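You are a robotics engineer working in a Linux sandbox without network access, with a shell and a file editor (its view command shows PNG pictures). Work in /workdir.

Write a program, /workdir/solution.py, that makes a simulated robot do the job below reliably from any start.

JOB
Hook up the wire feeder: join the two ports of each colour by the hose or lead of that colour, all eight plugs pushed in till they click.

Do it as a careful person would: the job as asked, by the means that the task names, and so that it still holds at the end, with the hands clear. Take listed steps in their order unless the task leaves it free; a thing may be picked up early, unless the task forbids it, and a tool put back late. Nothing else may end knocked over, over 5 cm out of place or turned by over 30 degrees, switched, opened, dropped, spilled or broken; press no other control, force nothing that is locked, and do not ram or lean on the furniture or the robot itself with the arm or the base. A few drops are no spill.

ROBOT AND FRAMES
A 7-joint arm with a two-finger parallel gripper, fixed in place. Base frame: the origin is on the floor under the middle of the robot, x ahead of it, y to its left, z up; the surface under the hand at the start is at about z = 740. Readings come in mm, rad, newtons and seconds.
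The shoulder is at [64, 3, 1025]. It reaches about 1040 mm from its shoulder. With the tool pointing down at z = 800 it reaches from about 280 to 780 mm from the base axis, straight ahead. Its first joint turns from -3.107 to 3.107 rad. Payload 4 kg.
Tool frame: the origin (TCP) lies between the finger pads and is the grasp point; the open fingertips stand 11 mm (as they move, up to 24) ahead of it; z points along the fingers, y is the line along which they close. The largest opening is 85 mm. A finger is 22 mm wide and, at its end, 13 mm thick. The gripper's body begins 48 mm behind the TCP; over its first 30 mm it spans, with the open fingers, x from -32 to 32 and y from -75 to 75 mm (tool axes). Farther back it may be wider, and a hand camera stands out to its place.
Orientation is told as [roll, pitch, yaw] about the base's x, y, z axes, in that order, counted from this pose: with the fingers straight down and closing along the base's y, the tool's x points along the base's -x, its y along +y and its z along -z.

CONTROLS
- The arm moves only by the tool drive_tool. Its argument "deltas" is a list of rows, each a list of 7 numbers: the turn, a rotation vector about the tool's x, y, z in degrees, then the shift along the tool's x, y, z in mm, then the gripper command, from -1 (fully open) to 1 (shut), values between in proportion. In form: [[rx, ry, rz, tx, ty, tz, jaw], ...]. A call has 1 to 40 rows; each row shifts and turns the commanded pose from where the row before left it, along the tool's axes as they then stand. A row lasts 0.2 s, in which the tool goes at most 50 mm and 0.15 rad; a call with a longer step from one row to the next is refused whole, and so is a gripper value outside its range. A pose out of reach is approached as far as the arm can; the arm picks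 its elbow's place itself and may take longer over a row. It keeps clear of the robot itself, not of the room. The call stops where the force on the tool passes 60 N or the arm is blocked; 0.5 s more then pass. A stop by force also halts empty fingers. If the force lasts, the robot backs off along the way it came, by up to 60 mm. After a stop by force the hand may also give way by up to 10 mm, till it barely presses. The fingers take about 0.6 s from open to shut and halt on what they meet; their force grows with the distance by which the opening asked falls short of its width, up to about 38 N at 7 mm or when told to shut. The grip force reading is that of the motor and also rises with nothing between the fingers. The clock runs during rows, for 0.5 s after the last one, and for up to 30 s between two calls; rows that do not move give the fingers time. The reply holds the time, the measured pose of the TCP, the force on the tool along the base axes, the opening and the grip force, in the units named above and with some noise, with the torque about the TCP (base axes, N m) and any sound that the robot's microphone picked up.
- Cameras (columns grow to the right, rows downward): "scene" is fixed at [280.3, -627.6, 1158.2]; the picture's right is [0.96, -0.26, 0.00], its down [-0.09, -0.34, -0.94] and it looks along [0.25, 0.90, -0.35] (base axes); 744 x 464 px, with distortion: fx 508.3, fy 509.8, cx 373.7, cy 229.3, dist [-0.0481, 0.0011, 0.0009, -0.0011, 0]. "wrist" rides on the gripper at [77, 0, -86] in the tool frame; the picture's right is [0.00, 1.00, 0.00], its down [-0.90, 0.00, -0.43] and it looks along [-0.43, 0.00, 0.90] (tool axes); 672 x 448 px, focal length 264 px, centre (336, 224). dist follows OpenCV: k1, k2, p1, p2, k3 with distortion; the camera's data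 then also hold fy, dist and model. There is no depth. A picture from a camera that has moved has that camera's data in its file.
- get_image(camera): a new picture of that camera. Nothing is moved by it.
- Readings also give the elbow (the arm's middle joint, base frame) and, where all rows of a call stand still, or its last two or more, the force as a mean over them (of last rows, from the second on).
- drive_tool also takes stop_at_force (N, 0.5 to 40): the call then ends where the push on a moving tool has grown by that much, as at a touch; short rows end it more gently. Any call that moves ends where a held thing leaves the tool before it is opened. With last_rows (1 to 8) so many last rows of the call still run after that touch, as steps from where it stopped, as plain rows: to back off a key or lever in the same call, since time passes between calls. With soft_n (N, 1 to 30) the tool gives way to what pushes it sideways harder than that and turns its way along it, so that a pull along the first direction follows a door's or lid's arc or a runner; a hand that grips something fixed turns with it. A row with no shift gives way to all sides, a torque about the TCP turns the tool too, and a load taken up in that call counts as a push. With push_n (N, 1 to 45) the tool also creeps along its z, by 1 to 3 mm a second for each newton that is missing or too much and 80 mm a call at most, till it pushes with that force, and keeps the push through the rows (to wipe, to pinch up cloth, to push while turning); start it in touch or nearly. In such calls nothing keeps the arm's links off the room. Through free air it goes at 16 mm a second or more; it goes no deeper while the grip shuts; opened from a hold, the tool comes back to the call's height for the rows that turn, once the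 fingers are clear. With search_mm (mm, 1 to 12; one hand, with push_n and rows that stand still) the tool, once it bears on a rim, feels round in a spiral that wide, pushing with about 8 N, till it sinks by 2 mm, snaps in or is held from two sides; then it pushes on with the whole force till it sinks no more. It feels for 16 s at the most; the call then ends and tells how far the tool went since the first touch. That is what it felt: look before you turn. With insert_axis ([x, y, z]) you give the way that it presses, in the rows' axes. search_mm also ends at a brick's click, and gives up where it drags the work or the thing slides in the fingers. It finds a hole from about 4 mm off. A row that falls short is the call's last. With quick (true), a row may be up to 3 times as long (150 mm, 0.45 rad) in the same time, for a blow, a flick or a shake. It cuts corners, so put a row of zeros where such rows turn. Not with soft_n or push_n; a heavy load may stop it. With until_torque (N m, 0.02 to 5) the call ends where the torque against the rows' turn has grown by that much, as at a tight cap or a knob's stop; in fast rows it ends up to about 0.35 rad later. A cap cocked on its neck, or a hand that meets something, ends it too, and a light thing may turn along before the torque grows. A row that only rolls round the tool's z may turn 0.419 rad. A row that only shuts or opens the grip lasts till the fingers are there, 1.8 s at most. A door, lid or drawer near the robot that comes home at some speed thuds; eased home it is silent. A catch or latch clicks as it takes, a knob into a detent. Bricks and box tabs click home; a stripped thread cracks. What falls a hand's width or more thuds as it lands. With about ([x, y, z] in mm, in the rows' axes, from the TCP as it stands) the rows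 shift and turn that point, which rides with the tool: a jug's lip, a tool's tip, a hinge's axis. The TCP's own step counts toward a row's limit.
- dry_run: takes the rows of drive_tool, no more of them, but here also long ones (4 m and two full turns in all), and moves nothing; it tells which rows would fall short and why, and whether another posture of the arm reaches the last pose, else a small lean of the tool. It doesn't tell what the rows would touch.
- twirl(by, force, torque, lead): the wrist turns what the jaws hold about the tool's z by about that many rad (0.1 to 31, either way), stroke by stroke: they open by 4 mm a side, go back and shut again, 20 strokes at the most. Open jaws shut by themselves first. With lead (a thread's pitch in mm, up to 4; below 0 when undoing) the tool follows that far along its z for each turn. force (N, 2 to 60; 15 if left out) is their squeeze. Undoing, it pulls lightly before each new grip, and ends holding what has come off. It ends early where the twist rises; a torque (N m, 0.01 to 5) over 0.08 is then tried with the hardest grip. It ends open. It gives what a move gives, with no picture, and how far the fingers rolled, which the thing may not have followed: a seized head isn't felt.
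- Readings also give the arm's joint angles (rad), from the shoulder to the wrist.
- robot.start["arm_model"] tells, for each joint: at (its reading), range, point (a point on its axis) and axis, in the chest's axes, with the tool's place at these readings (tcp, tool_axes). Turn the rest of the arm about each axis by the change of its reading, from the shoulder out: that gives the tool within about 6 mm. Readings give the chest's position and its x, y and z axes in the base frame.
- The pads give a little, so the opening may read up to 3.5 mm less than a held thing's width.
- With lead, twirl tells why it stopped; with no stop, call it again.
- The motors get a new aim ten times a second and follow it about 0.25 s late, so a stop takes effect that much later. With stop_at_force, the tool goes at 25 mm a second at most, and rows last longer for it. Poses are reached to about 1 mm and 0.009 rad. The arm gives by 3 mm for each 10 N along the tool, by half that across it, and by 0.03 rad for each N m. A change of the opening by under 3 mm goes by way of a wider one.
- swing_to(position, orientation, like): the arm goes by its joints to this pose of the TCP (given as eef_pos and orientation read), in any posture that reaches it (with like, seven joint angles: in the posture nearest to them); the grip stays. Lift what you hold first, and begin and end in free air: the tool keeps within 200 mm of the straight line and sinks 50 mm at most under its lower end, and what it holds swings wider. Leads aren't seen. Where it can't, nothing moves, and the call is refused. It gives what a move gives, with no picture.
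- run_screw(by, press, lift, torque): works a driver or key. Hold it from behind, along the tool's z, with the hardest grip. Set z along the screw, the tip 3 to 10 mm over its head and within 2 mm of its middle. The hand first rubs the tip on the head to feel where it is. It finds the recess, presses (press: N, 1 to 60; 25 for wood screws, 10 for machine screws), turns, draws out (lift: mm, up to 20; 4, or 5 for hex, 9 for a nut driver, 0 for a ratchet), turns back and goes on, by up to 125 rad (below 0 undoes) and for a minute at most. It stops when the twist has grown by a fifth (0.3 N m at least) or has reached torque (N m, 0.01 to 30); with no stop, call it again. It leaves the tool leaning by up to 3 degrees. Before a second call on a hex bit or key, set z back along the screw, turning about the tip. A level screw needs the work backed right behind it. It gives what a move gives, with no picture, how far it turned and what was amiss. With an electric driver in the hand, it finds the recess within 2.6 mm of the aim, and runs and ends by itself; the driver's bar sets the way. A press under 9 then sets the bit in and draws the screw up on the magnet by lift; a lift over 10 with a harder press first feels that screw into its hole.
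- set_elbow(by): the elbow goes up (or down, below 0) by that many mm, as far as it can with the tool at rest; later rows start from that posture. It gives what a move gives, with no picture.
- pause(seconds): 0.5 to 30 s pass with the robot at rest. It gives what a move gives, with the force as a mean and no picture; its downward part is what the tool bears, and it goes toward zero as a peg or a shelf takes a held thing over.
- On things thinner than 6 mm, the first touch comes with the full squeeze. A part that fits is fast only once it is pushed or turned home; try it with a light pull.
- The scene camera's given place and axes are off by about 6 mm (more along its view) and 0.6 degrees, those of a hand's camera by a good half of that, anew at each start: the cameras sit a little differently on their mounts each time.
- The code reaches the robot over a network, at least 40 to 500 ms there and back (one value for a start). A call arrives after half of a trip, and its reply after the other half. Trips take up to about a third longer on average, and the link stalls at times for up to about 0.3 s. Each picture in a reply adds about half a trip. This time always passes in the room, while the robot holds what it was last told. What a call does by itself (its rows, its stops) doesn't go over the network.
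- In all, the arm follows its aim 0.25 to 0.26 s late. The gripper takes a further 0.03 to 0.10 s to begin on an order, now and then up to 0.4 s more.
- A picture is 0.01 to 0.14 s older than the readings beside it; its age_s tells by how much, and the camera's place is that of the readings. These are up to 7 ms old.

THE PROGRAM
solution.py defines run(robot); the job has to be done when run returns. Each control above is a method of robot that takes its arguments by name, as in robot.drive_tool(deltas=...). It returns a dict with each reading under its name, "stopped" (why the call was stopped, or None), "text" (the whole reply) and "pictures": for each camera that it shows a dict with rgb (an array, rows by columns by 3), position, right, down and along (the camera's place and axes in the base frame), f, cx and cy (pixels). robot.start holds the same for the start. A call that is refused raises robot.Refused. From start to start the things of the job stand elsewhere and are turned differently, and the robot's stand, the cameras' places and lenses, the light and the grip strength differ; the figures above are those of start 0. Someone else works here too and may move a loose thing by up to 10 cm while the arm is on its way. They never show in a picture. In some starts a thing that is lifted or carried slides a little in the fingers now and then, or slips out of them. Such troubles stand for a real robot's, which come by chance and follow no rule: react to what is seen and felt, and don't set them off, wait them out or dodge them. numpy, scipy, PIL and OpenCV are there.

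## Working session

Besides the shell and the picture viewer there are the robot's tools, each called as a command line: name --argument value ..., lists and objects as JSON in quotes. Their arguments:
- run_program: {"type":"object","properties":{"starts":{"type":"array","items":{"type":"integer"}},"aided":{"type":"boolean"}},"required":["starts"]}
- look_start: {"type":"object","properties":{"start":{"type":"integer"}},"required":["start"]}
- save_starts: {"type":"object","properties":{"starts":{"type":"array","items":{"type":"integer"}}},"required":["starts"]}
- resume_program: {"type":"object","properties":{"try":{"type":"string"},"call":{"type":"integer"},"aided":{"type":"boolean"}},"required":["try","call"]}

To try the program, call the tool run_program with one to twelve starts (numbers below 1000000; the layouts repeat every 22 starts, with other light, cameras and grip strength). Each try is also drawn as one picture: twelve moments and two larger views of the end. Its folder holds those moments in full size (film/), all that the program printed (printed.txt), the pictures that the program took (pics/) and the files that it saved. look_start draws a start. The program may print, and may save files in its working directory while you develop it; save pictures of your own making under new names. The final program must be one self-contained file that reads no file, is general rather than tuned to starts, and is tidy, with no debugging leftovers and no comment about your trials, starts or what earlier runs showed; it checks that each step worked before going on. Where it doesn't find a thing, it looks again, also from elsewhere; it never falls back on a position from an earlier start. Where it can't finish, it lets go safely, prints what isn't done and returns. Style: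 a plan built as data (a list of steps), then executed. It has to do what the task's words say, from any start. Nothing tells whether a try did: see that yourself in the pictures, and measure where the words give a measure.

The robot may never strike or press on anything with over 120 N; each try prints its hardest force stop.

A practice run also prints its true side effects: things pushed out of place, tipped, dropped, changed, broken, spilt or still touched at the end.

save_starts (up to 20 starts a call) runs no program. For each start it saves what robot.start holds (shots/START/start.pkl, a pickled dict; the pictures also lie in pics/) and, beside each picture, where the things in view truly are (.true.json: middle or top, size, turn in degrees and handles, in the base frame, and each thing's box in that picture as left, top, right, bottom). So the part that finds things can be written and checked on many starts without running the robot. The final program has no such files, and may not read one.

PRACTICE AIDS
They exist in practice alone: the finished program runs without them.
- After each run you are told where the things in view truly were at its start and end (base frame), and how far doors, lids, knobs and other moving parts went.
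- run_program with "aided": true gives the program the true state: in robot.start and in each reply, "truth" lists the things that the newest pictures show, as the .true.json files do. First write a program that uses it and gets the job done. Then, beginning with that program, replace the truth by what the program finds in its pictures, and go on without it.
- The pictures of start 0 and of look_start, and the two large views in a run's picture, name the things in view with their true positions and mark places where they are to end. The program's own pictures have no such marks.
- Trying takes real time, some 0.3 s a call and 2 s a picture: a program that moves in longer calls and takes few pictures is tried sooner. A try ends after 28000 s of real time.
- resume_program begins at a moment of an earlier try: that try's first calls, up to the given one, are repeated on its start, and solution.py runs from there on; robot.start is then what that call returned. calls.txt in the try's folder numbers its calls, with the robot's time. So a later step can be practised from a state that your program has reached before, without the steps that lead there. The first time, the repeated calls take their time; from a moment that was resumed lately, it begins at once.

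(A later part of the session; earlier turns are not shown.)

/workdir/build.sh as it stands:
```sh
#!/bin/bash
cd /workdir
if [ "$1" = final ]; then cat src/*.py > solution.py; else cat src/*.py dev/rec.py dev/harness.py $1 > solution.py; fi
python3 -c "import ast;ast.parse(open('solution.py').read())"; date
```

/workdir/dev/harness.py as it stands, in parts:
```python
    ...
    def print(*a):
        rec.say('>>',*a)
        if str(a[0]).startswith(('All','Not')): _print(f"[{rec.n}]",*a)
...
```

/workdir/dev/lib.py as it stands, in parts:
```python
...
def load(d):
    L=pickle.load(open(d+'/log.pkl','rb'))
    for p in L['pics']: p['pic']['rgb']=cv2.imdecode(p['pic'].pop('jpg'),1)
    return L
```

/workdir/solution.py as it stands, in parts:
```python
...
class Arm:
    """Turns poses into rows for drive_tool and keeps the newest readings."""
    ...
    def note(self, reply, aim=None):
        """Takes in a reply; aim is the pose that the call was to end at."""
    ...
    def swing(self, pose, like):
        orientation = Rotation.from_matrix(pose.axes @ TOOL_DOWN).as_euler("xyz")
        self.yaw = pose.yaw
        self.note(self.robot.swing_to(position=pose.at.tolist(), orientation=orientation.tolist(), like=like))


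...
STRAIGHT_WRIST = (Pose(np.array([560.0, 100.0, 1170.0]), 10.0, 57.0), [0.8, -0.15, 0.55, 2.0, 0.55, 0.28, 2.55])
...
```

```bash
cd /workdir && head -8 runs/041_start643550/calls.txt; head -5 runs/041_start9857/calls.txt; grep -l 'found no way' runs/*/log.txt runs/*/printed.txt | xargs grep -c 'found no way'; for f in $(grep -l 'found no way' runs/*/log.txt); do grep -B3 -A4 'found no way' $f | cut -c1-200| head -14; done; cat dev/rec.py | head -50
```

```text
1 6.3 s swing_to
2 17.5 s swing_to
3 19.1 s drive_tool
4 19.4 s get_image
5 22.1 s drive_tool
6 22.3 s get_image
7 24.8 s drive_tool
8 25.1 s get_image
1 16.2 s swing_to
2 27.1 s swing_to
3 28.5 s drive_tool
4 28.6 s get_image
5 31.4 s drive_tool
runs/008_start1/printed.txt:1
runs/008_start10/printed.txt:1
runs/008_start11/printed.txt:1
runs/008_start12/printed.txt:1
runs/008_start17/printed.txt:1
runs/008_start19/printed.txt:1
runs/008_start2/printed.txt:1
runs/008_start21/printed.txt:1
runs/008_start22/printed.txt:1
runs/008_start3/printed.txt:1
runs/008_start5/printed.txt:1
runs/041_start643550/printed.txt:1
import pickle, builtins
class Rec:
    """Development wrapper: records pictures and calls."""
    def __init__(s, robot):
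        s.r=robot; s.start=robot.start; s.Refused=robot.Refused; s.pics=[]; s.keep=[]; s.chartlog=[]; s.f=open('log.txt','w'); s.n=0; s.last=robot.start; s.truth=robot.start.get('truth')
    def say(s,*a): builtins.print(f"[{s.n} {s.last['time_s']:.0f}s]",*a,file=s.f,flush=True)
    def __getattr__(s,name):
        def call(**k):
            s.n+=1
            r=getattr(s.r,name)(**k)
            if 'eef_pos' in r:
                s.last=r
                more0=('heard: %s | '%r['heard'] if r.get('heard') else ''); extra=' '.join(f"{a}={b}" for a,b in k.items() if a not in('deltas','insert_axis','like','position','orientation'))
                more=more0+' | '.join(l for l in r['text'].split('\n') if l.startswith(('the tool went','stopped')))
                builtins.print(f"   {s.n} {r['time_s']:.1f} {name[:5]} {len(k.get('deltas',[]))} {extra} p{r['eef_pos']} o{np.round(np.degrees(r['orientation']),1).tolist()} F{r['force']} w{r['opening']} q6={r['joint angles'][5]} q7={r['joint angles'][6]} {more[:150]}",file=s.f,flush=True)
            if name=='get_image':
                p=dict(r['pictures'][k['camera']]); p['jpg']=cv2.imencode('.png',p.pop('rgb'))[1]
                s.pics.append(dict(n=s.n,cam=k['camera'],pic=p,truth=r.get('truth'),reading={a:s.last[a] for a in('eef_pos','orientation','opening')})); s.truth=r.get('truth')
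                builtins.print(f"   {s.n} picture {len(s.pics)-1} {k['camera']}",file=s.f,flush=True)
            return r
        return call
    def save(s,**more):
        pickle.dump(dict(pics=s.pics,**more),open('log.pkl','wb'))
```

View /workdir/runs/041_start643550/film.png

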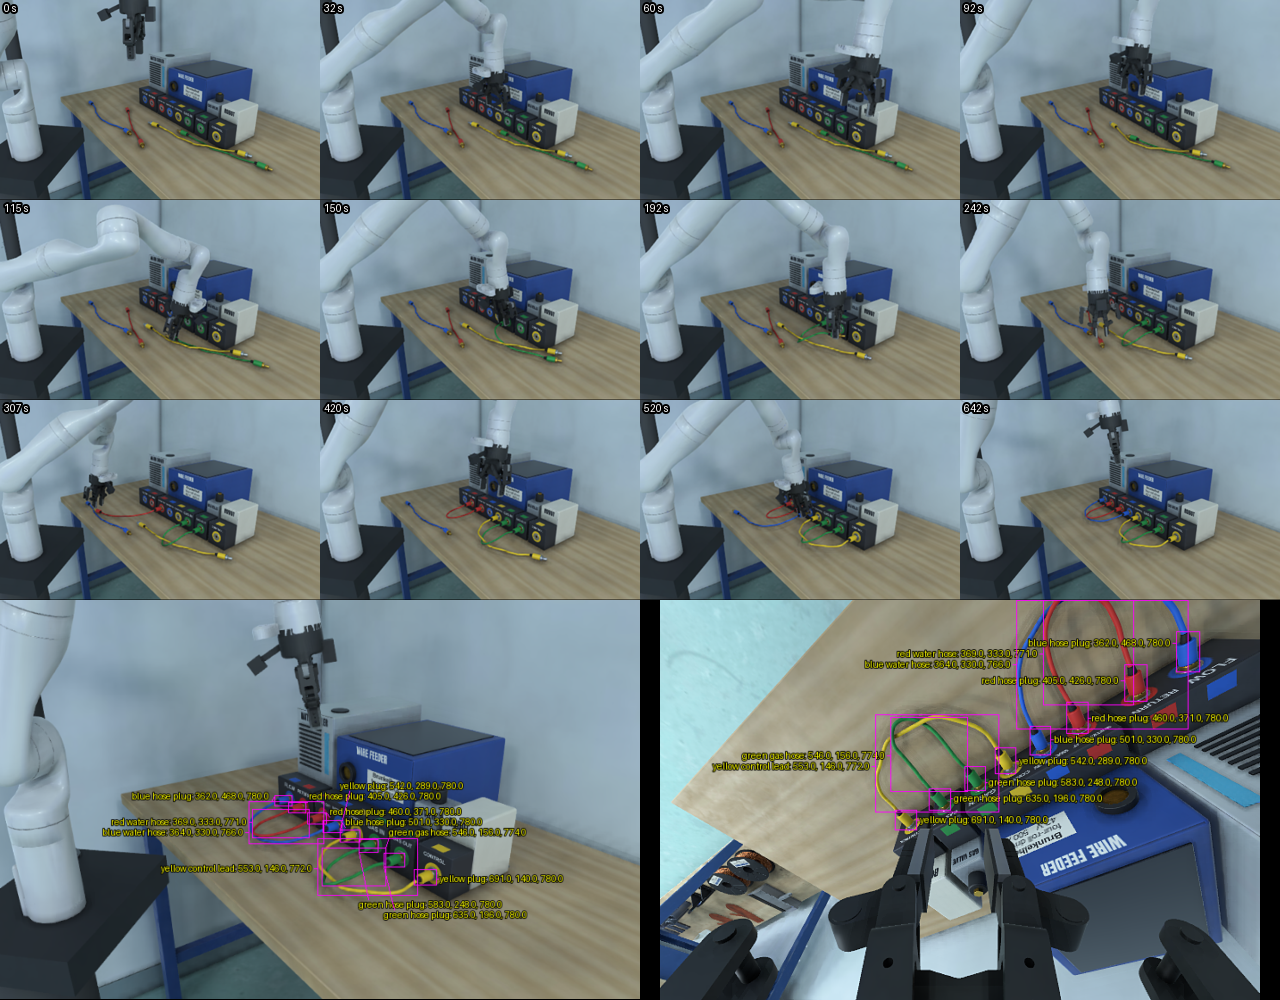

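```bash
cd /workdir && cat src/*.py > solution.py && cat >> solution.py <<'E'


def run(robot):
    import time
    arm=Arm(robot); s=robot.start; out=[]
    print('q',s['joint angles'],s['eef_pos'])
    def tr(f):
        for n in range(8):
            try: f(); return n
            except robot.Refused: pass
        return 'X'
    for _ in range(8):
        a=tr(lambda: arm.swing(*STRAIGHT_WRIST))
        b=tr(lambda: arm.note(robot.swing_to(position=s['eef_pos'],orientation=s['orientation'],like=s['joint angles'])))
        out.append((a,b))
    print(out, arm.reply['joint angles'])
E
python3 - <<'E'
import glob,pickle,numpy as np
for f in sorted(glob.glob('/workdir/shots/*/start.pkl'),key=lambda f:int(f.split('/')[-2]))[:45]:
    s=pickle.load(open(f,'rb')); print(f.split('/')[-2],np.round(s['joint angles'],1),s['eef_pos'])
E
```

```text
0 [ 2.2 -0.8  1.5  1.7  0.8  1.5  2.4] [459.9, -13.9, 1019.1]
1 [ 1.   0.3 -0.   1.4  0.   1.4  2.1] [273.3, 369.8, 1070.7]
2 [ 0.1  0.5  0.7  1.3 -0.3  1.4 -2.5] [522.9, -161.6, 1031.2]
3 [-0.4  0.4 -1.1  1.6  0.4  1.4  2.4] [442.4, 124.6, 1045.4]
4 [ 1.1  0.1 -0.   1.6  0.   1.5  2.1] [220.8, 304.5, 1104.6]
5 [ 0.1  0.2  0.6  1.5 -0.1  1.5 -2.6] [431.7, -149.8, 1103.8]
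6 [ 1.1  0.2 -0.   1.4  0.   1.5  2. ] [219.4, 358.2, 1118.2]
7 [-0.1  0.3 -0.7  1.6  0.2  1.3  2.5] [424.2, 177.1, 1017.3]
8 [ 1.   0.3  0.1  1.4 -0.   1.5  2.2] [299.6, 348.8, 1101.2]
9 [-0.7  0.4 -1.1  1.5  0.4  1.4  2.7] [458.3, 39.1, 1058.7]
10 [ 0.5  0.2 -0.2  1.4  0.   1.5  2.5] [392.1, 240.3, 1117.8]
11 [-0.8  0.8 -1.7  1.6  0.8  1.7  2.3] [459.7, 20.2, 1049.8]
12 [ 1.   0.3 -0.   1.6  0.   1.3  2.1] [270.6, 372.0, 1017.9]
13 [-0.6  0.7 -1.1  1.4  0.6  1.5  2.7] [547.8, -8.6, 1013.0]
14 [-0.6  0.5 -1.1  1.5  0.4  1.4  2.6] [479.9, 44.0, 1047.2]
15 [ 0.3  0.4 -0.4  1.2  0.2  1.6  2.5] [477.0, 237.1, 1095.0]
16 [ 0.5  0.3 -0.3  1.7  0.1  1.2  2.4] [368.9, 256.6, 1012.9]
17 [ 0.2  0.3  0.5  1.5 -0.1  1.4 -2.8] [463.1, -89.6, 1078.2]
18 [ 0.9  0.3 -0.   1.5  0.   1.3  2.2] [302.8, 346.1, 1042.2]
19 [ 1.1  0.3 -0.1  1.4  0.   1.4  2. ] [253.8, 383.5, 1067.3]
20 [ 0.6  0.5 -0.1  1.2  0.1  1.5  2.4] [452.8, 300.6, 1064.1]
21 [ 0.7  0.4 -0.   1.2  0.   1.5  2.4] [407.8, 306.3, 1100.6]
22 [ 0.3  0.4 -0.4  1.3  0.2  1.4  2.5] [467.3, 247.7, 1045.3]
23 [-0.   0.2  0.5  1.6 -0.1  1.4 -2.6] [434.9, -149.3, 1056.0]
```

run_program --starts '[643550,9857]' --aided true

```text
start 643550: the program ran to its end; ended at 98 s after 17 calls; force stops 0; side effects: none; picture: runs/042_start643550/film.png
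truly, at the start (base frame, mm): red water hose middle [362.0, 264.0, 744.0]; red hose plug middle [299.0, 414.0, 749.0], turned 24.0 degrees; red hose plug middle [433.0, 118.0, 749.0], turned -156.0 degrees; blue water hose middle [213.0, 324.0, 744.0]; blue hose plug middle [89.0, 473.0, 749.0], turned 45.0 degrees; blue hose plug middle [359.0, 198.0, 749.0], turned -136.0 degrees; green gas hose middle [709.0, 124.0, 744.0]; green hose plug middle [578.0, 221.0, 749.0], turned 55.0 degrees; green hose plug middle [844.0, 35.0, 749.0], turned -125.0 degrees; yellow control lead middle [614.0, 172.0, 746.0]; yellow plug middle [451.0, 278.0, 749.0], turned 62.0 degrees; yellow plug middle [792.0, 99.0, 749.0], turned -118.0 degrees
truly, at the end (base frame, mm): red water hose middle [362.0, 264.0, 744.0]; red hose plug middle [299.0, 414.0, 749.0], turned 24.0 degrees; red hose plug middle [433.0, 118.0, 749.0], turned -156.0 degrees; blue water hose middle [213.0, 324.0, 744.0]; blue hose plug middle [89.0, 473.0, 749.0], turned 45.0 degrees; blue hose plug middle [359.0, 198.0, 749.0], turned -136.0 degrees; green gas hose middle [709.0, 124.0, 744.0]; green hose plug middle [578.0, 221.0, 749.0], turned 55.0 degrees; green hose plug middle [844.0, 35.0, 749.0], turned -125.0 degrees; yellow control lead middle [614.0, 172.0, 746.0]; yellow plug middle [451.0, 278.0, 749.0], turned 62.0 degrees; yellow plug middle [792.0, 99.0, 749.0], turned -118.0 degrees
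q [-0.873, 0.562, -1.497, 1.438, 0.564, 1.644, 2.576] [453.9, -2.7, 1101.1]
[(1, 0), (0, 0), (0, 0), (0, 0), (0, 0), (0, 0), (0, 0), (0, 0)] [-0.874, 0.559, -1.494, 1.438, 0.56, 1.641, 2.58]

start 9857: the program ran to its end; ended at 260 s after 16 calls; force stops 0; side effects: none; picture: runs/042_start9857/film.png
truly, at the start (base frame, mm): red water hose middle [508.0, 311.0, 744.0]; red hose plug middle [546.0, 469.0, 749.0], turned -12.0 degrees; red hose plug middle [481.0, 151.0, 749.0], turned 168.0 degrees; blue water hose middle [389.0, 362.0, 744.0]; blue hose plug middle [398.0, 555.0, 749.0], turned 2.0 degrees; blue hose plug middle [413.0, 171.0, 749.0], turned -178.0 degrees; green gas hose middle [593.0, -37.0, 746.0]; green hose plug middle [552.0, 121.0, 749.0], turned 19.0 degrees; green hose plug middle [640.0, -193.0, 749.0], turned -167.0 degrees; yellow control lead middle [590.0, -95.0, 744.0]; yellow plug middle [625.0, 94.0, 749.0], turned -5.0 degrees; yellow plug middle [592.0, -287.0, 749.0], turned 176.0 degrees
truly, at the end (base frame, mm): red water hose middle [508.0, 311.0, 744.0]; red hose plug middle [546.0, 469.0, 749.0], turned -12.0 degrees; red hose plug middle [481.0, 151.0, 749.0], turned 168.0 degrees; blue water hose middle [389.0, 362.0, 744.0]; blue hose plug middle [398.0, 555.0, 749.0], turned 2.0 degrees; blue hose plug middle [413.0, 171.0, 749.0], turned -178.0 degrees; green gas hose middle [593.0, -37.0, 746.0]; green hose plug middle [552.0, 121.0, 749.0], turned 19.0 degrees; green hose plug middle [640.0, -193.0, 749.0], turned -167.0 degrees; yellow control lead middle [590.0, -95.0, 744.0]; yellow plug middle [625.0, 94.0, 749.0], turned -5.0 degrees; yellow plug middle [592.0, -287.0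, 749.0], turned 176.0 degrees
q [0.265, 0.269, 0.595, 1.604, -0.155, 1.316, -2.791] [460.6, -74.6, 1039.6]
[(0, 0), (0, 0), (0, 0), (0, 0), (0, 0), (0, 0), (0, 0), (0, 0)] [0.279, 0.272, 0.614, 1.604, -0.162, 1.318, -2.784]
```

```bash
cd /workdir && ./build.sh final && cmp solution.py dev/final_041.py && echo SAME && wc -l solution.py && tail -60 solution.py
```

```text
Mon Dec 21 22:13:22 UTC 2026
SAME
1626 solution.py
            if proud[port] > 1.0:
                self.reseat(port, proud[port])
        if max(proud.values(), default=0.0) > 2.0:
            raise Trouble("a plug stood proud of its port")

    def park(self):
        self.rise()
        self.travel(HOME[0])


# ---------------------------------------------------------------------------------- the plan

Step = namedtuple("Step", "action arguments tries", defaults=((), 4))
ROUNDS = 3

OPENING = [Step(Job.turn_wrist_over), Step(Job.find_ports), Step(Job.rank_leads)]
CLOSING = [Step(Job.park)]


def plan(order):
    return ([Step(Job.clear_of_panel, (colour,), 2) for colour in order]
            + [Step(Job.connect, (colour,), 6) for colour in order]
            + [Step(Job.inspect)])


def execute(job, steps):
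    """Does the steps in their order, each with a few tries. Gives the actions that did not work out.

    A fit that breaks down on a poor picture raises a ValueError, and is one more reason to look again.
    """
    failed = []
    for step in steps:
        for _ in range(step.tries):
            try:
                step.action(job, *step.arguments)
                break
            except (Trouble, job.robot.Refused, ValueError) as trouble:
                print("%s: %s" % (step.action.__name__, trouble))
                job.let_go()
        else:
            failed.append(step.action)
    return failed


def left_to_do(job, failed):
    left = ["a %s port has no plug" % port.colour for port in job.panel.ports if not port.taken]
    return left + ["not all plugs were seen to be fully in"] * (Job.inspect in failed)


def run(robot):
    job = Job(robot)
    if any(execute(job, [step]) for step in OPENING):
        print("Not done: the ports and leads were not found, and no lead is hooked up.")
        return
    for _ in range(ROUNDS):
        left = left_to_do(job, execute(job, plan(job.order)))
        if not left:
            break
    execute(job, CLOSING)
    print("Not done: %s." % "; ".join(left) if left else "All eight plugs are in.")
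```

run_program --starts '[304174,312879,241328,242227,419312,454410,288964,779647,297448,264129]'

```text
start 304174: the program ran to its end; ended at 722 s after 391 calls; force stops 0; side effects: none; picture: runs/043_start304174/film.png
truly, at the start (base frame, mm): red water hose middle [593.0, 437.0, 744.0]; red hose plug middle [576.0, 598.0, 749.0], turned 8.0 degrees; red hose plug middle [620.0, 276.0, 749.0], turned -172.0 degrees; blue water hose middle [502.0, 466.0, 744.0]; blue hose plug middle [489.0, 659.0, 749.0], turned 9.0 degrees; blue hose plug middle [547.0, 278.0, 749.0], turned -171.0 degrees; green gas hose middle [628.0, -33.0, 744.0]; green hose plug middle [625.0, 129.0, 749.0], turned 2.0 degrees; green hose plug middle [639.0, -196.0, 749.0], turned -178.0 degrees; yellow control lead middle [430.0, -36.0, 744.0]; yellow plug middle [461.0, 155.0, 749.0], turned -5.0 degrees; yellow plug middle [430.0, -229.0, 749.0], turned 175.0 degrees
truly, at the end (base frame, mm): red water hose middle [547.0, 325.0, 770.0]; red hose plug middle [638.0, 365.0, 780.0], turned -90.0 degrees; red hose plug middle [637.0, 287.0, 779.0], turned -91.0 degrees; blue water hose middle [541.0, 327.0, 766.0]; blue hose plug middle [638.0, 425.0, 780.0], turned -90.0 degrees; blue hose plug middle [638.0, 229.0, 780.0], turned -90.0 degrees; green gas hose middle [547.0, 78.0, 767.0]; green hose plug middle [638.0, 113.0, 780.0], turned -90.0 degrees; green hose plug middle [637.0, 40.0, 780.0], turned -90.0 degrees; yellow control lead middle [542.0, 65.0, 770.0]; yellow plug middle [638.0, 171.0, 780.0], turned -89.0 degrees; yellow plug middle [637.0, -40.0, 780.0], turned -90.0 degrees
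connect: the hand or the lead has snagged
connect: something is under the fingers beside the blue plug
All eight plugs are in.

start 312879: the program ran to its end; ended at 653 s after 319 calls; force stops 0; side effects: none; picture: runs/043_start312879/film.png
truly, at the start (base frame, mm): red water hose middle [342.0, 478.0, 744.0]; red hose plug middle [237.0, 602.0, 749.0], turned 42.0 degrees; red hose plug middle [453.0, 359.0, 749.0], turned -138.0 degrees; blue water hose middle [286.0, 417.0, 744.0]; blue hose plug middle [180.0, 578.0, 749.0], turned 38.0 degrees; blue hose plug middle [418.0, 275.0, 749.0], turned -142.0 degrees; green gas hose middle [511.0, 127.0, 744.0]; green hose plug middle [378.0, 219.0, 749.0], turned 57.0 degrees; green hose plug middle [650.0, 42.0, 749.0], turned -123.0 degrees; yellow control lead middle [673.0, 64.0, 744.0]; yellow plug middle [517.0, 178.0, 749.0], turned 59.0 degrees; yellow plug middle [846.0, -22.0, 749.0], turned -121.0 degrees
truly, at the end (base frame, mm): red water hose middle [369.0, 334.0, 771.0]; red hose plug middle [405.0, 426.0, 780.0], turned -45.0 degrees; red hose plug middle [460.0, 371.0, 780.0], turned -45.0 degrees; blue water hose middle [363.0, 331.0, 767.0]; blue hose plug middle [362.0, 468.0, 780.0], turned -45.0 degrees; blue hose plug middle [501.0, 330.0, 780.0], turned -46.0 degrees; green gas hose middle [536.0, 173.0, 773.0]; green hose plug middle [583.0, 248.0, 780.0], turned -45.0 degrees; green hose plug middle [635.0, 196.0, 780.0], turned -45.0 degrees; yellow control lead middle [544.0, 152.0, 775.0]; yellow plug middle [542.0, 288.0, 780.0], turned -43.0 degrees; yellow plug middle [691.0, 140.0, 780.0], turned -46.0 degrees
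All eight plugs are in.

start 241328: the program ran to its end; ended at 694 s after 313 calls; force stops 0; side effects: none; picture: runs/043_start241328/film.png
truly, at the start (base frame, mm): red water hose middle [349.0, 394.0, 744.0]; red hose plug middle [245.0, 519.0, 749.0], turned 41.0 degrees; red hose plug middle [460.0, 276.0, 749.0], turned -139.0 degrees; blue water hose middle [284.0, 297.0, 744.0]; blue hose plug middle [165.0, 449.0, 749.0], turned 43.0 degrees; blue hose plug middle [426.0, 167.0, 749.0], turned -137.0 degrees; green gas hose middle [652.0, 115.0, 744.0]; green hose plug middle [539.0, 232.0, 749.0], turned 45.0 degrees; green hose plug middle [770.0, 3.0, 749.0], turned -135.0 degrees; yellow control lead middle [518.0, 46.0, 744.0]; yellow plug middle [367.0, 167.0, 749.0], turned 56.0 degrees; yellow plug middle [686.0, -49.0, 749.0], turned -124.0 degrees
truly, at the end (base frame, mm): red water hose middle [370.0, 333.0, 771.0]; red hose plug middle [405.0, 426.0, 780.0], turned -45.0 degrees; red hose plug middle [460.0, 371.0, 780.0], turned -44.0 degrees; blue water hose middle [362.0, 332.0, 766.0]; blue hose plug middle [362.0, 468.0, 780.0], turned -45.0 degrees; blue hose plug middle [500.0, 330.0, 780.0], turned -46.0 degrees; green gas hose middle [542.0, 160.0, 768.0]; green hose plug middle [583.0, 248.0, 780.0], turned -45.0 degrees; green hose plug middle [635.0, 196.0, 780.0], turned -45.0 degrees; yellow control lead middle [549.0, 148.0, 771.0]; yellow plug middle [542.0, 289.0, 780.0], turned -45.0 degrees; yellow plug middle [691.0, 140.0, 780.0], turned -45.0 degrees
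All eight plugs are in.

start 242227: the program ran to its end; ended at 738 s after 317 calls; force stops 0; side effects: none; picture: runs/043_start242227/film.png
truly, at the start (base frame, mm): red water hose middle [572.0, 444.0, 744.0]; red hose plug middle [617.0, 600.0, 749.0], turned -14.0 degrees; red hose plug middle [536.0, 285.0, 749.0], turned 166.0 degrees; blue water hose middle [404.0, 374.0, 744.0]; blue hose plug middle [436.0, 565.0, 749.0], turned -5.0 degrees; blue hose plug middle [405.0, 181.0, 749.0], turned 175.0 degrees; green gas hose middle [537.0, -53.0, 744.0]; green hose plug middle [564.0, 107.0, 749.0], turned -8.0 degrees; green hose plug middle [519.0, -215.0, 749.0], turned 172.0 degrees; yellow control lead middle [430.0, -37.0, 744.0]; yellow plug middle [485.0, 148.0, 749.0], turned -12.0 degrees; yellow plug middle [406.0, -229.0, 749.0], turned 168.0 degrees
truly, at the end (base frame, mm): red water hose middle [497.0, 324.0, 771.0]; red hose plug middle [587.0, 365.0, 780.0], turned -90.0 degrees; red hose plug middle [587.0, 286.0, 780.0], turned -89.0 degrees; blue water hose middle [491.0, 327.0, 767.0]; blue hose plug middle [588.0, 425.0, 780.0], turned -90.0 degrees; blue hose plug middle [587.0, 229.0, 780.0], turned -91.0 degrees; green gas hose middle [497.0, 77.0, 768.0]; green hose plug middle [587.0, 113.0, 780.0], turned -90.0 degrees; green hose plug middle [587.0, 39.0, 780.0], turned -89.0 degrees; yellow control lead middle [492.0, 66.0, 770.0]; yellow plug middle [588.0, 171.0, 780.0], turned -90.0 degrees; yellow plug middle [587.0, -40.0, 780.0], turned -91.0 degrees
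connect: a plug stood proud of its port
All eight plugs are in.

start 419312: the program ran to its end; ended at 589 s after 290 calls; force stops 0; side effects: none; picture: runs/043_start419312/film.png
truly, at the start (base frame, mm): red water hose middle [586.0, 373.0, 744.0]; red hose plug middle [611.0, 534.0, 749.0], turned -7.0 degrees; red hose plug middle [570.0, 211.0, 749.0], turned 173.0 degrees; blue water hose middle [474.0, 468.0, 744.0]; blue hose plug middle [502.0, 659.0, 749.0], turned -4.0 degrees; blue hose plug middle [478.0, 275.0, 749.0], turned 176.0 degrees; green gas hose middle [527.0, 0.0, 744.0]; green hose plug middle [470.0, 153.0, 749.0], turned 22.0 degrees; green hose plug middle [592.0, -149.0, 749.0], turned -158.0 degrees; yellow control lead middle [601.0, -63.0, 744.0]; yellow plug middle [626.0, 128.0, 749.0], turned -3.0 degrees; yellow plug middle [607.0, -257.0, 749.0], turned 177.0 degrees
truly, at the end (base frame, mm): red water hose middle [547.0, 325.0, 771.0]; red hose plug middle [638.0, 365.0, 780.0], turned -90.0 degrees; red hose plug middle [638.0, 287.0, 780.0], turned -90.0 degrees; blue water hose middle [541.0, 328.0, 766.0]; blue hose plug middle [638.0, 425.0, 780.0], turned -90.0 degrees; blue hose plug middle [637.0, 229.0, 780.0], turned -91.0 degrees; green gas hose middle [546.0, 79.0, 771.0]; green hose plug middle [638.0, 113.0, 780.0], turned -90.0 degrees; green hose plug middle [637.0, 40.0, 780.0], turned -90.0 degrees; yellow control lead middle [542.0, 70.0, 766.0]; yellow plug middle [638.0, 171.0, 780.0], turned -90.0 degrees; yellow plug middle [637.0, -40.0, 780.0], turned -92.0 degrees
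All eight plugs are in.

start 454410: the program ran to its end; ended at 618 s after 298 calls; force stops 0; side effects: none; picture: runs/043_start454410/film.png
truly, at the start (base frame, mm): red water hose middle [627.0, 300.0, 744.0]; red hose plug middle [643.0, 461.0, 749.0], turned -1.0 degrees; red hose plug middle [585.0, 143.0, 749.0], turned 160.0 degrees; blue water hose middle [542.0, 497.0, 744.0]; blue hose plug middle [587.0, 685.0, 749.0], turned -8.0 degrees; blue hose plug middle [533.0, 304.0, 749.0], turned 177.0 degrees; green gas hose middle [515.0, 43.0, 744.0]; green hose plug middle [483.0, 203.0, 749.0], turned 13.0 degrees; green hose plug middle [556.0, -114.0, 749.0], turned -167.0 degrees; yellow control lead middle [442.0, 25.0, 744.0]; yellow plug middle [413.0, 216.0, 749.0], turned 13.0 degrees; yellow plug middle [503.0, -158.0, 749.0], turned -167.0 degrees
truly, at the end (base frame, mm): red water hose middle [547.0, 324.0, 770.0]; red hose plug middle [638.0, 365.0, 780.0], turned -90.0 degrees; red hose plug middle [638.0, 287.0, 780.0], turned -89.0 degrees; blue water hose middle [541.0, 327.0, 764.0]; blue hose plug middle [638.0, 425.0, 780.0], turned -90.0 degrees; blue hose plug middle [637.0, 229.0, 779.0], turned -90.0 degrees; green gas hose middle [547.0, 79.0, 767.0]; green hose plug middle [637.0, 113.0, 780.0], turned -91.0 degrees; green hose plug middle [637.0, 40.0, 780.0], turned -90.0 degrees; yellow control lead middle [542.0, 65.0, 770.0]; yellow plug middle [637.0, 170.0, 780.0], turned -89.0 degrees; yellow plug middle [637.0, -40.0, 780.0], turned -90.0 degrees
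All eight plugs are in.

start 288964: the program ran to its end; ended at 1283 s after 603 calls; force stops 0; side effects: none; picture: runs/043_start288964/film.png
truly, at the start (base frame, mm): red water hose middle [347.0, 406.0, 744.0]; red hose plug middle [227.0, 516.0, 749.0], turned 49.0 degrees; red hose plug middle [473.0, 303.0, 749.0], turned -131.0 degrees; blue water hose middle [251.0, 271.0, 744.0]; blue hose plug middle [100.0, 391.0, 749.0], turned 57.0 degrees; blue hose plug middle [421.0, 179.0, 749.0], turned -124.0 degrees; green gas hose middle [643.0, 120.0, 744.0]; green hose plug middle [522.0, 230.0, 749.0], turned 49.0 degrees; green hose plug middle [768.0, 18.0, 749.0], turned -131.0 degrees; yellow control lead middle [446.0, 40.0, 744.0]; yellow plug middle [334.0, 197.0, 749.0], turned 40.0 degrees; yellow plug middle [583.0, -97.0, 749.0], turned -140.0 degrees
truly, at the end (base frame, mm): red water hose middle [368.0, 334.0, 771.0]; red hose plug middle [405.0, 426.0, 780.0], turned -45.0 degrees; red hose plug middle [460.0, 371.0, 780.0], turned -45.0 degrees; blue water hose middle [365.0, 330.0, 762.0]; blue hose plug middle [362.0, 468.0, 780.0], turned -45.0 degrees; blue hose plug middle [501.0, 330.0, 780.0], turned -45.0 degrees; green gas hose middle [543.0, 160.0, 767.0]; green hose plug middle [583.0, 248.0, 780.0], turned -45.0 degrees; green hose plug middle [635.0, 196.0, 780.0], turned -45.0 degrees; yellow control lead middle [549.0, 147.0, 770.0]; yellow plug middle [542.0, 289.0, 780.0], turned -45.0 degrees; yellow plug middle [691.0, 140.0, 780.0], turned -46.0 degrees
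connect: the blue hose does not lie as it was charted
connect: the hand or the lead has snagged
connect: the hand or the lead has snagged
connect: the blue plug does not lie as it was charted
connect: the hand or the lead has snagged
connect: the hand or the lead has snagged
connect: the blue plug does not lie as it was charted
inspect: a plug stood proud of its port
connect: the hand or the lead has snagged
connect: the hand or the lead has snagged
connect: the blue plug does not lie as it was charted
connect: the hand or the lead has snagged
connect: the blue plug does not lie as it was charted
connect: the hand or the lead has snagged
connect: the hand or the lead has snagged
solution.py:181: RuntimeWarning: invalid value encountered in arccos
  forearm = np.arccos(min(1.0, (span ** 2 + FOREARM ** 2 - UPPER_ARM ** 2) / (2 * span * FOREARM)))
All eight plugs are in.

start 779647: the program ran to its end; ended at 612 s after 294 calls; force stops 0; side effects: none; picture: runs/043_start779647/film.png
truly, at the start (base frame, mm): red water hose middle [641.0, 456.0, 744.0]; red hose plug middle [688.0, 611.0, 749.0], turned -15.0 degrees; red hose plug middle [603.0, 298.0, 749.0], turned 165.0 degrees; blue water hose middle [432.0, 347.0, 744.0]; blue hose plug middle [499.0, 529.0, 749.0], turned -15.0 degrees; blue hose plug middle [396.0, 158.0, 749.0], turned 165.0 degrees; green gas hose middle [602.0, 2.0, 744.0]; green hose plug middle [581.0, 163.0, 749.0], turned 9.0 degrees; green hose plug middle [632.0, -158.0, 749.0], turned -171.0 degrees; yellow control lead middle [467.0, 78.0, 744.0]; yellow plug middle [465.0, 271.0, 749.0], turned 6.0 degrees; yellow plug middle [502.0, -112.0, 749.0], turned -175.0 degrees
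truly, at the end (base frame, mm): red water hose middle [548.0, 328.0, 772.0]; red hose plug middle [638.0, 365.0, 780.0], turned -90.0 degrees; red hose plug middle [638.0, 287.0, 780.0], turned -90.0 degrees; blue water hose middle [539.0, 327.0, 772.0]; blue hose plug middle [638.0, 425.0, 780.0], turned -90.0 degrees; blue hose plug middle [637.0, 229.0, 780.0], turned -91.0 degrees; green gas hose middle [552.0, 95.0, 770.0]; green hose plug middle [637.0, 113.0, 780.0], turned -91.0 degrees; green hose plug middle [637.0, 40.0, 780.0], turned -90.0 degrees; yellow control lead middle [543.0, 75.0, 769.0]; yellow plug middle [638.0, 170.0, 780.0], turned -89.0 degrees; yellow plug middle [637.0, -40.0, 780.0], turned -92.0 degrees
All eight plugs are in.

start 297448: the program ran to its end; ended at 693 s after 335 calls; force stops 0; side effects: none; picture: runs/043_start297448/film.png
truly, at the start (base frame, mm): red water hose middle [614.0, 376.0, 744.0]; red hose plug middle [664.0, 531.0, 749.0], turned -16.0 degrees; red hose plug middle [573.0, 219.0, 749.0], turned 164.0 degrees; blue water hose middle [401.0, 331.0, 744.0]; blue hose plug middle [426.0, 523.0, 749.0], turned -2.0 degrees; blue hose plug middle [410.0, 138.0, 749.0], turned 178.0 degrees; green gas hose middle [486.0, 4.0, 744.0]; green hose plug middle [491.0, 166.0, 749.0], turned 0.0 degrees; green hose plug middle [491.0, -159.0, 749.0], turned 180.0 degrees; yellow control lead middle [620.0, -15.0, 744.0]; yellow plug middle [623.0, 178.0, 749.0], turned 4.0 degrees; yellow plug middle [649.0, -206.0, 749.0], turned -176.0 degrees
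truly, at the end (base frame, mm): red water hose middle [547.0, 326.0, 771.0]; red hose plug middle [638.0, 365.0, 780.0], turned -90.0 degrees; red hose plug middle [638.0, 287.0, 780.0], turned -90.0 degrees; blue water hose middle [541.0, 328.0, 766.0]; blue hose plug middle [638.0, 425.0, 780.0], turned -90.0 degrees; blue hose plug middle [637.0, 229.0, 780.0], turned -91.0 degrees; green gas hose middle [547.0, 79.0, 768.0]; green hose plug middle [637.0, 113.0, 780.0], turned -90.0 degrees; green hose plug middle [638.0, 40.0, 780.0], turned -90.0 degrees; yellow control lead middle [543.0, 65.0, 771.0]; yellow plug middle [637.0, 171.0, 780.0], turned -90.0 degrees; yellow plug middle [637.0, -40.0, 780.0], turned -90.0 degrees
All eight plugs are in.

start 264129: the program ran to its end; ended at 721 s after 345 calls; force stops 0; side effects: none; picture: runs/043_start264129/film.png
truly, at the start (base frame, mm): red water hose middle [334.0, 397.0, 744.0]; red hose plug middle [219.0, 513.0, 749.0], turned 46.0 degrees; red hose plug middle [455.0, 289.0, 749.0], turned -134.0 degrees; blue water hose middle [395.0, 101.0, 744.0]; blue hose plug middle [289.0, 264.0, 749.0], turned 42.0 degrees; blue hose plug middle [512.0, -55.0, 749.0], turned -150.0 degrees; green gas hose middle [451.0, 126.0, 744.0]; green hose plug middle [357.0, 257.0, 749.0], turned 35.0 degrees; green hose plug middle [561.0, 6.0, 749.0], turned -138.0 degrees; yellow control lead middle [633.0, 75.0, 744.0]; yellow plug middle [504.0, 219.0, 749.0], turned 46.0 degrees; yellow plug middle [783.0, -46.0, 749.0], turned -134.0 degrees
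truly, at the end (base frame, mm): red water hose middle [369.0, 334.0, 771.0]; red hose plug middle [405.0, 426.0, 780.0], turned -45.0 degrees; red hose plug middle [460.0, 370.0, 780.0], turned -44.0 degrees; blue water hose middle [363.0, 331.0, 767.0]; blue hose plug middle [362.0, 468.0, 780.0], turned -45.0 degrees; blue hose plug middle [501.0, 330.0, 780.0], turned -46.0 degrees; green gas hose middle [543.0, 160.0, 768.0]; green hose plug middle [583.0, 248.0, 780.0], turned -45.0 degrees; green hose plug middle [635.0, 196.0, 780.0], turned -45.0 degrees; yellow control lead middle [549.0, 147.0, 771.0]; yellow plug middle [542.0, 289.0, 780.0], turned -45.0 degrees; yellow plug middle [691.0, 140.0, 780.0], turned -46.0 degrees
All eight plugs are in.
```

```bash
cd /workdir && ls runs/043_start288964 && sed -n 165,200p solution.py && head -5 runs/043_start288964/calls.txt && for d in runs/043_start* runs/041_start*; do echo $d $(grep -ci click $d/calls.txt) $(grep -ci thud $d/calls.txt); done
```

```text
calls.txt
film
film.png
pics
printed.txt
solution.py

    @property
    def holds(self):
        return self.width == 0.0 and self.opening > 1.5

    @property
    def jaw(self):
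        return 1.0 - 2.0 * self.width / WIDE_OPEN

    def reaches(self, pose):
        """Tells whether the wrist gets there, can be wound that far, and stays bent so that it does not flip."""
        fingers = pose.axes[:, 2]
        wrist = pose.at - WRIST_LENGTH * fingers - self.shoulder
        span = np.linalg.norm(wrist)
        if span > WRIST_REACH or np.hypot(*pose.at[:2]) < INNER_REACH:
            return False
        forearm = np.arccos(min(1.0, (span ** 2 + FOREARM ** 2 - UPPER_ARM ** 2) / (2 * span * FOREARM)))
        return (np.degrees(np.arccos(fingers @ wrist / span) - forearm) > LEAST_BEND
                and WINDING[0] < pose.yaw - yaw_of(pose.at - self.shoulder) < WINDING[1])

    @property
    def turned_over(self):
        return self.reply["joint angles"][5] < 0

    def wound(self, at, yaw):
        """A yaw as the wrist has to be wound for it at a place."""
        middle = yaw_of(at - self.shoulder) + np.mean(WINDING)
        return middle + wrap(yaw - middle)

    def still(self, count=1):
        return [[0.0] * 6 + [self.jaw]] * count

    def rows(self, poses):
        at, axes, rows = self.aim_at, self.aim_axes, []
        for pose in poses:
            turn = Rotation.from_matrix(axes.T @ pose.axes).as_rotvec(degrees=True)
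1 5.1 s swing_to
2 16.1 s swing_to
3 17.6 s drive_tool
4 17.8 s get_image
5 20.3 s drive_tool
runs/043_start241328 0 0
runs/043_start242227 0 0
runs/043_start264129 0 0
runs/043_start288964 0 0
runs/043_start297448 0 0
runs/043_start304174 0 0
runs/043_start312879 0 0
runs/043_start419312 0 0
runs/043_start454410 0 0
runs/043_start779647 0 0
runs/041_start105921 0 0
runs/041_start184869 0 0
runs/041_start192867 0 0
runs/041_start202272 0 0
runs/041_start232307 0 0
runs/041_start264722 0 0
runs/041_start405164 0 0
runs/041_start4757 0 0
runs/041_start563705 0 0
runs/041_start590676 0 0
runs/041_start643550 0 0
runs/041_start9857 0 0
```

View /workdir/runs/043_start288964/film.png

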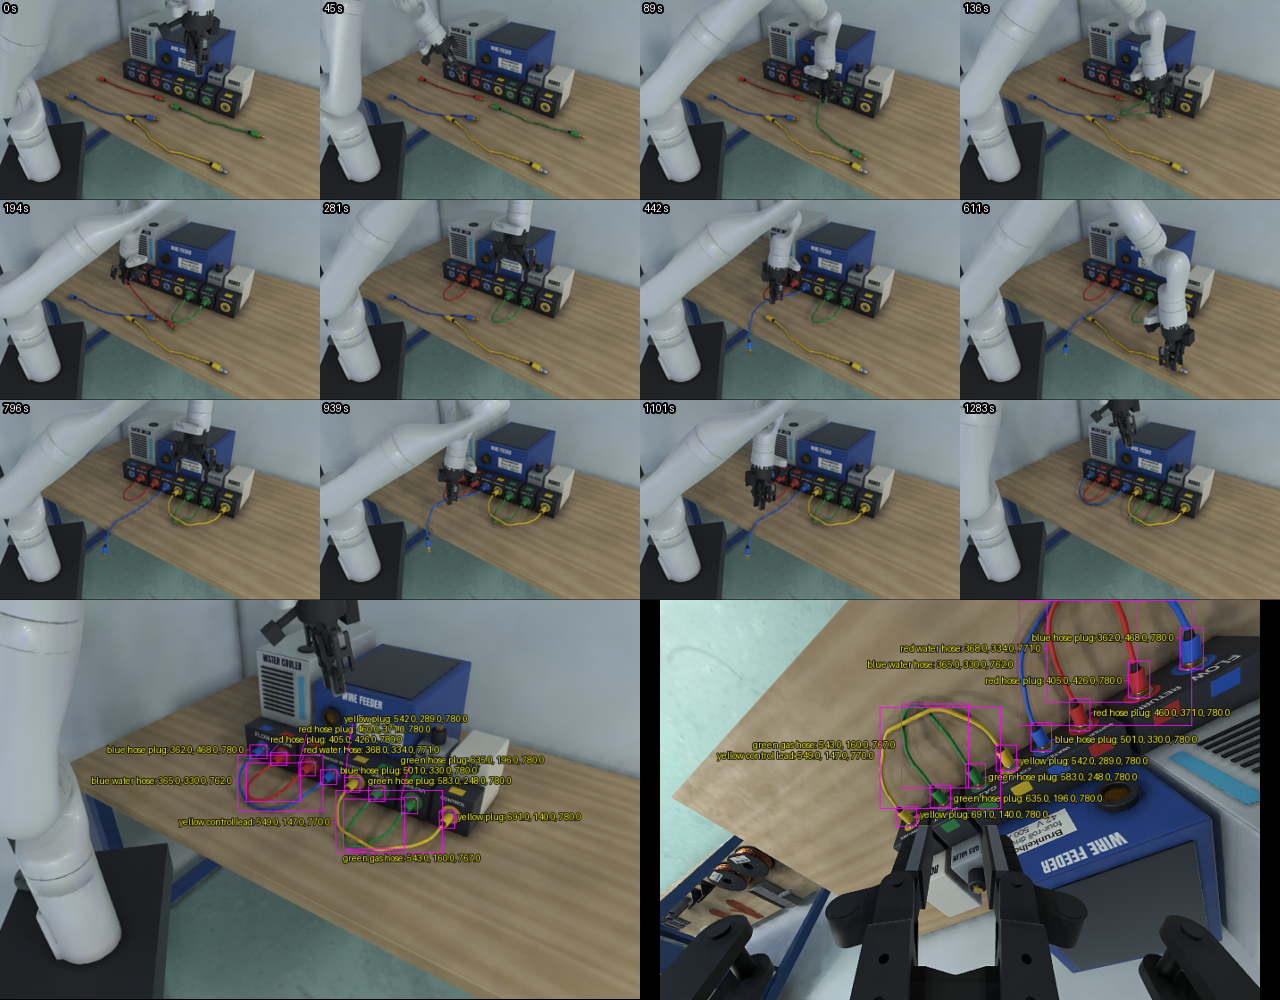

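```bash
cd /workdir && cat runs/043_start288964/printed.txt && grep -n "snagged" solution.py && grep -n "def \|^class " solution.py | sed -n 1,200p
```

```text
connect: the blue hose does not lie as it was charted
connect: the hand or the lead has snagged
connect: the hand or the lead has snagged
connect: the blue plug does not lie as it was charted
connect: the hand or the lead has snagged
connect: the hand or the lead has snagged
connect: the blue plug does not lie as it was charted
inspect: a plug stood proud of its port
connect: the hand or the lead has snagged
connect: the hand or the lead has snagged
connect: the blue plug does not lie as it was charted
connect: the hand or the lead has snagged
connect: the blue plug does not lie as it was charted
connect: the hand or the lead has snagged
connect: the hand or the lead has snagged
solution.py:181: RuntimeWarning: invalid value encountered in arccos
  forearm = np.arccos(min(1.0, (span ** 2 + FOREARM ** 2 - UPPER_ARM ** 2) / (2 * span * FOREARM)))
All eight plugs are in.
1323:            raise Trouble("the hand or the lead has snagged")
34:class Trouble(Exception):
38:def unit(vector):
42:def distance(a, b):
46:def wrap(angle):
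50:def heading(yaw):
55:def yaw_of(vector):
59:def at_height(point, z):
63:def grid(*axes):
81:class Pose(namedtuple("Pose", "at yaw tilt roll", defaults=(0.0,))):
88:    def axes(self):
91:    def shifted(self, by):
94:    def towards(self, other, share):
98:def fingertip(width):
103:def lowest_corner(axes, width):
109:def hand_points(width):
122:class Arm:
125:    def __init__(self, robot):
133:    def note(self, reply, aim=None):
151:    def pose(self):
155:    def opening(self):
159:    def force(self):
163:    def clicked(self):
167:    def holds(self):
171:    def jaw(self):
174:    def reaches(self, pose):
186:    def turned_over(self):
189:    def wound(self, at, yaw):
194:    def still(self, count=1):
197:    def rows(self, poses):
205:    def between(self, way, step, turn):
215:    def move(self, *way, step=38.0, turn=6.5, guard=None):
227:    def go(self, *way, **options):
232:    def settle(self, pose):
238:    def grip(self, width):
242:    def slide(self, pose, width):
249:    def swing(self, pose, like):
270:class View:
273:    def __init__(self, picture, mount, opening):
286:    def remount(self, mount):
293:    def project(self, points):
297:    def cast(self, pixels, origin, normal):
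303:    def clear(self, pixels):
310:    def chroma(self, colour):
314:    def contrast(self, colour):
318:def sample(image, pixels):
322:def find_edges(image, pixels, outward, reach):
339:class Port:
340:    def __init__(self, colour, at):
344:class Panel:
347:    def __init__(self, yaw, ports):
354:    def place(self, s, d, z):
358:    def s(self, points):
361:    def d(self, points):
364:    def clearance(self, pose, width):
375:    def hose_gap(self, at):
380:    def ports_of(self, colour, taken=(False, True)):
383:    def ports_within(self, colour):
389:def find_rings(view):
415:def row_of(views):
436:def ring_edges(view, panel, port, reach):
449:def calibrate(views, panel, mount, reaches):
464:        def unpack(values):
469:        def misfit(values):
491:class Plug(namedtuple("Plug", "colour at yaw pitch")):
495:    def axes(self):
498:    def changed(self, by):
503:def plug_outline(view, plug):
510:    def spoke(turn):
513:    def arc(x, radius, turns, out, flare=0.0):
532:def fit_plug(views, guess, spread, start=None):
548:        def misfit(values):
560:def points_true(view, plug):
567:def seated_plug(panel, port, proud=0.0):
571:def has_plug(views, panel, port):
580:def stands_proud(views, panel, port):
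607:class Chart:
610:    def __init__(self, panel, views):
636:    def cells(self, points):
639:    def read(self, image, points):
642:    def stroke(self, plug, start, end, radius):
648:    def thickness(mask):
653:    def without_specks(mask):
657:    def find_bench(self, wood):
667:    def find_plugs(self, colour):
692:    def find_loops(self):
703:    def brink(self, colour):
708:    def spots(self, colour):
724:    def whole_lead(self, colour):
741:    def crossed(self, colour, start, end):
746:    def lying_on(self, colour):
751:    def gaps(self, colour, points):
789:def cheapest(moves):
793:def footprint(grip):
800:def on_bench(panel, pose, width):
807:class Planner:
810:    def __init__(self, arm, chart, tried):
813:    def repeats(self, action, at, within=30.0):
816:    def move(self, cost, action, at, *arguments, goal=None):
819:    def next_move(self, colour):
826:    def catch_up(self, colours):
831:    def rescue(self, colour):
836:        def out_of_the_way(plug):
852:    def depth_of(self, colour):
856:    def swept_by(self, colour):
861:    def ranking(self):
868:        def waits(colour):
871:        def rank(colour):
881:    def can_set_down(self, grip, room=2.0):
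885:    def grips(self, at, yaw, opening, stances=STANCES):
893:    def plug_grips(self, plug):
897:    def flaws(self, grip):
901:    def in_loop(self, at):
905:    def free_grip(self, colour, grips):
909:    def plug_grip(self, plug):
918:    def bare_place(self, plug, pose):
935:    def resting_place(self, port, side, length, radius=145.0, bend=90.0):
944:    def open_side(self, colour):
949:    def port_for(self, plug):
961:    def tangles(self, plug, port):
974:    def winds_true(self, plug):
981:    def takes(self, plugs):
995:    def loosenings(self, colour):
996:        def cost(plug):
1002:    def crowding(self, colour, place):
1013:    def curves(self, port):
1022:    def clearings(self, colour, end):
1034:    def shifts(self, colour, plug):
1065:    def curved(self, port, spot, plug, *curve):
1078:    def moved(spot, end, place):
1083:    def rakes(self, plug):
1123:def good_grip(plug):
1129:class Job:
1132:    def __init__(self, robot):
1141:    def look(self):
1144:    def look_from(self, s, d, height, yaw, tilt):
1154:    def look_along(self, stations):
1160:    def travel(self, goal):
1177:    def rise(self):
1189:    def survey(self):
1196:    def chart_from(self, stations):
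1201:    def check_ports(self, views):
1210:    def come_down(self, grip):
1220:    def close(self):
1228:    def measure(self, plug):
1253:    def hold(self, plug):
1261:    def regrip(self, plug):
1266:    def grip_anew(self, planner):
1278:    def take(self, plug):
1289:    def in_hand(self):
1294:    def check_grip(self):
1308:    def holding(self, at, yaw, pitch=0.0):
1313:    def carry(self, *way):
1325:    def let_go(self):
1341:    def short(self):
1345:    def ease(self):
1351:    def press(self):
1358:    def push_home(self, port):
1381:    def release(self):
1386:    def way_to(self, port):
1393:        def way(height, d, pitch=0.0):
1400:        def is_free(poses):
1414:    def plug_in(self, plug, port):
1432:    def reseat(self, port, proud):
1445:    def shift(self, colour, spot, grip, there):
1470:    def rake(self, at, grip):
1482:    def make(self, move):
1489:    def keep_on_bench(self):
1499:    def turn_wrist_over(self):
1509:    def find_ports(self):
1530:    def rank_leads(self):
1533:    def clear_of_panel(self, colour):
1545:    def connect(self, colour):
1561:    def inspect(self):
1572:    def park(self):
1586:def plan(order):
1592:def execute(job, steps):
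1611:def left_to_do(job, failed):
1616:def run(robot):
```

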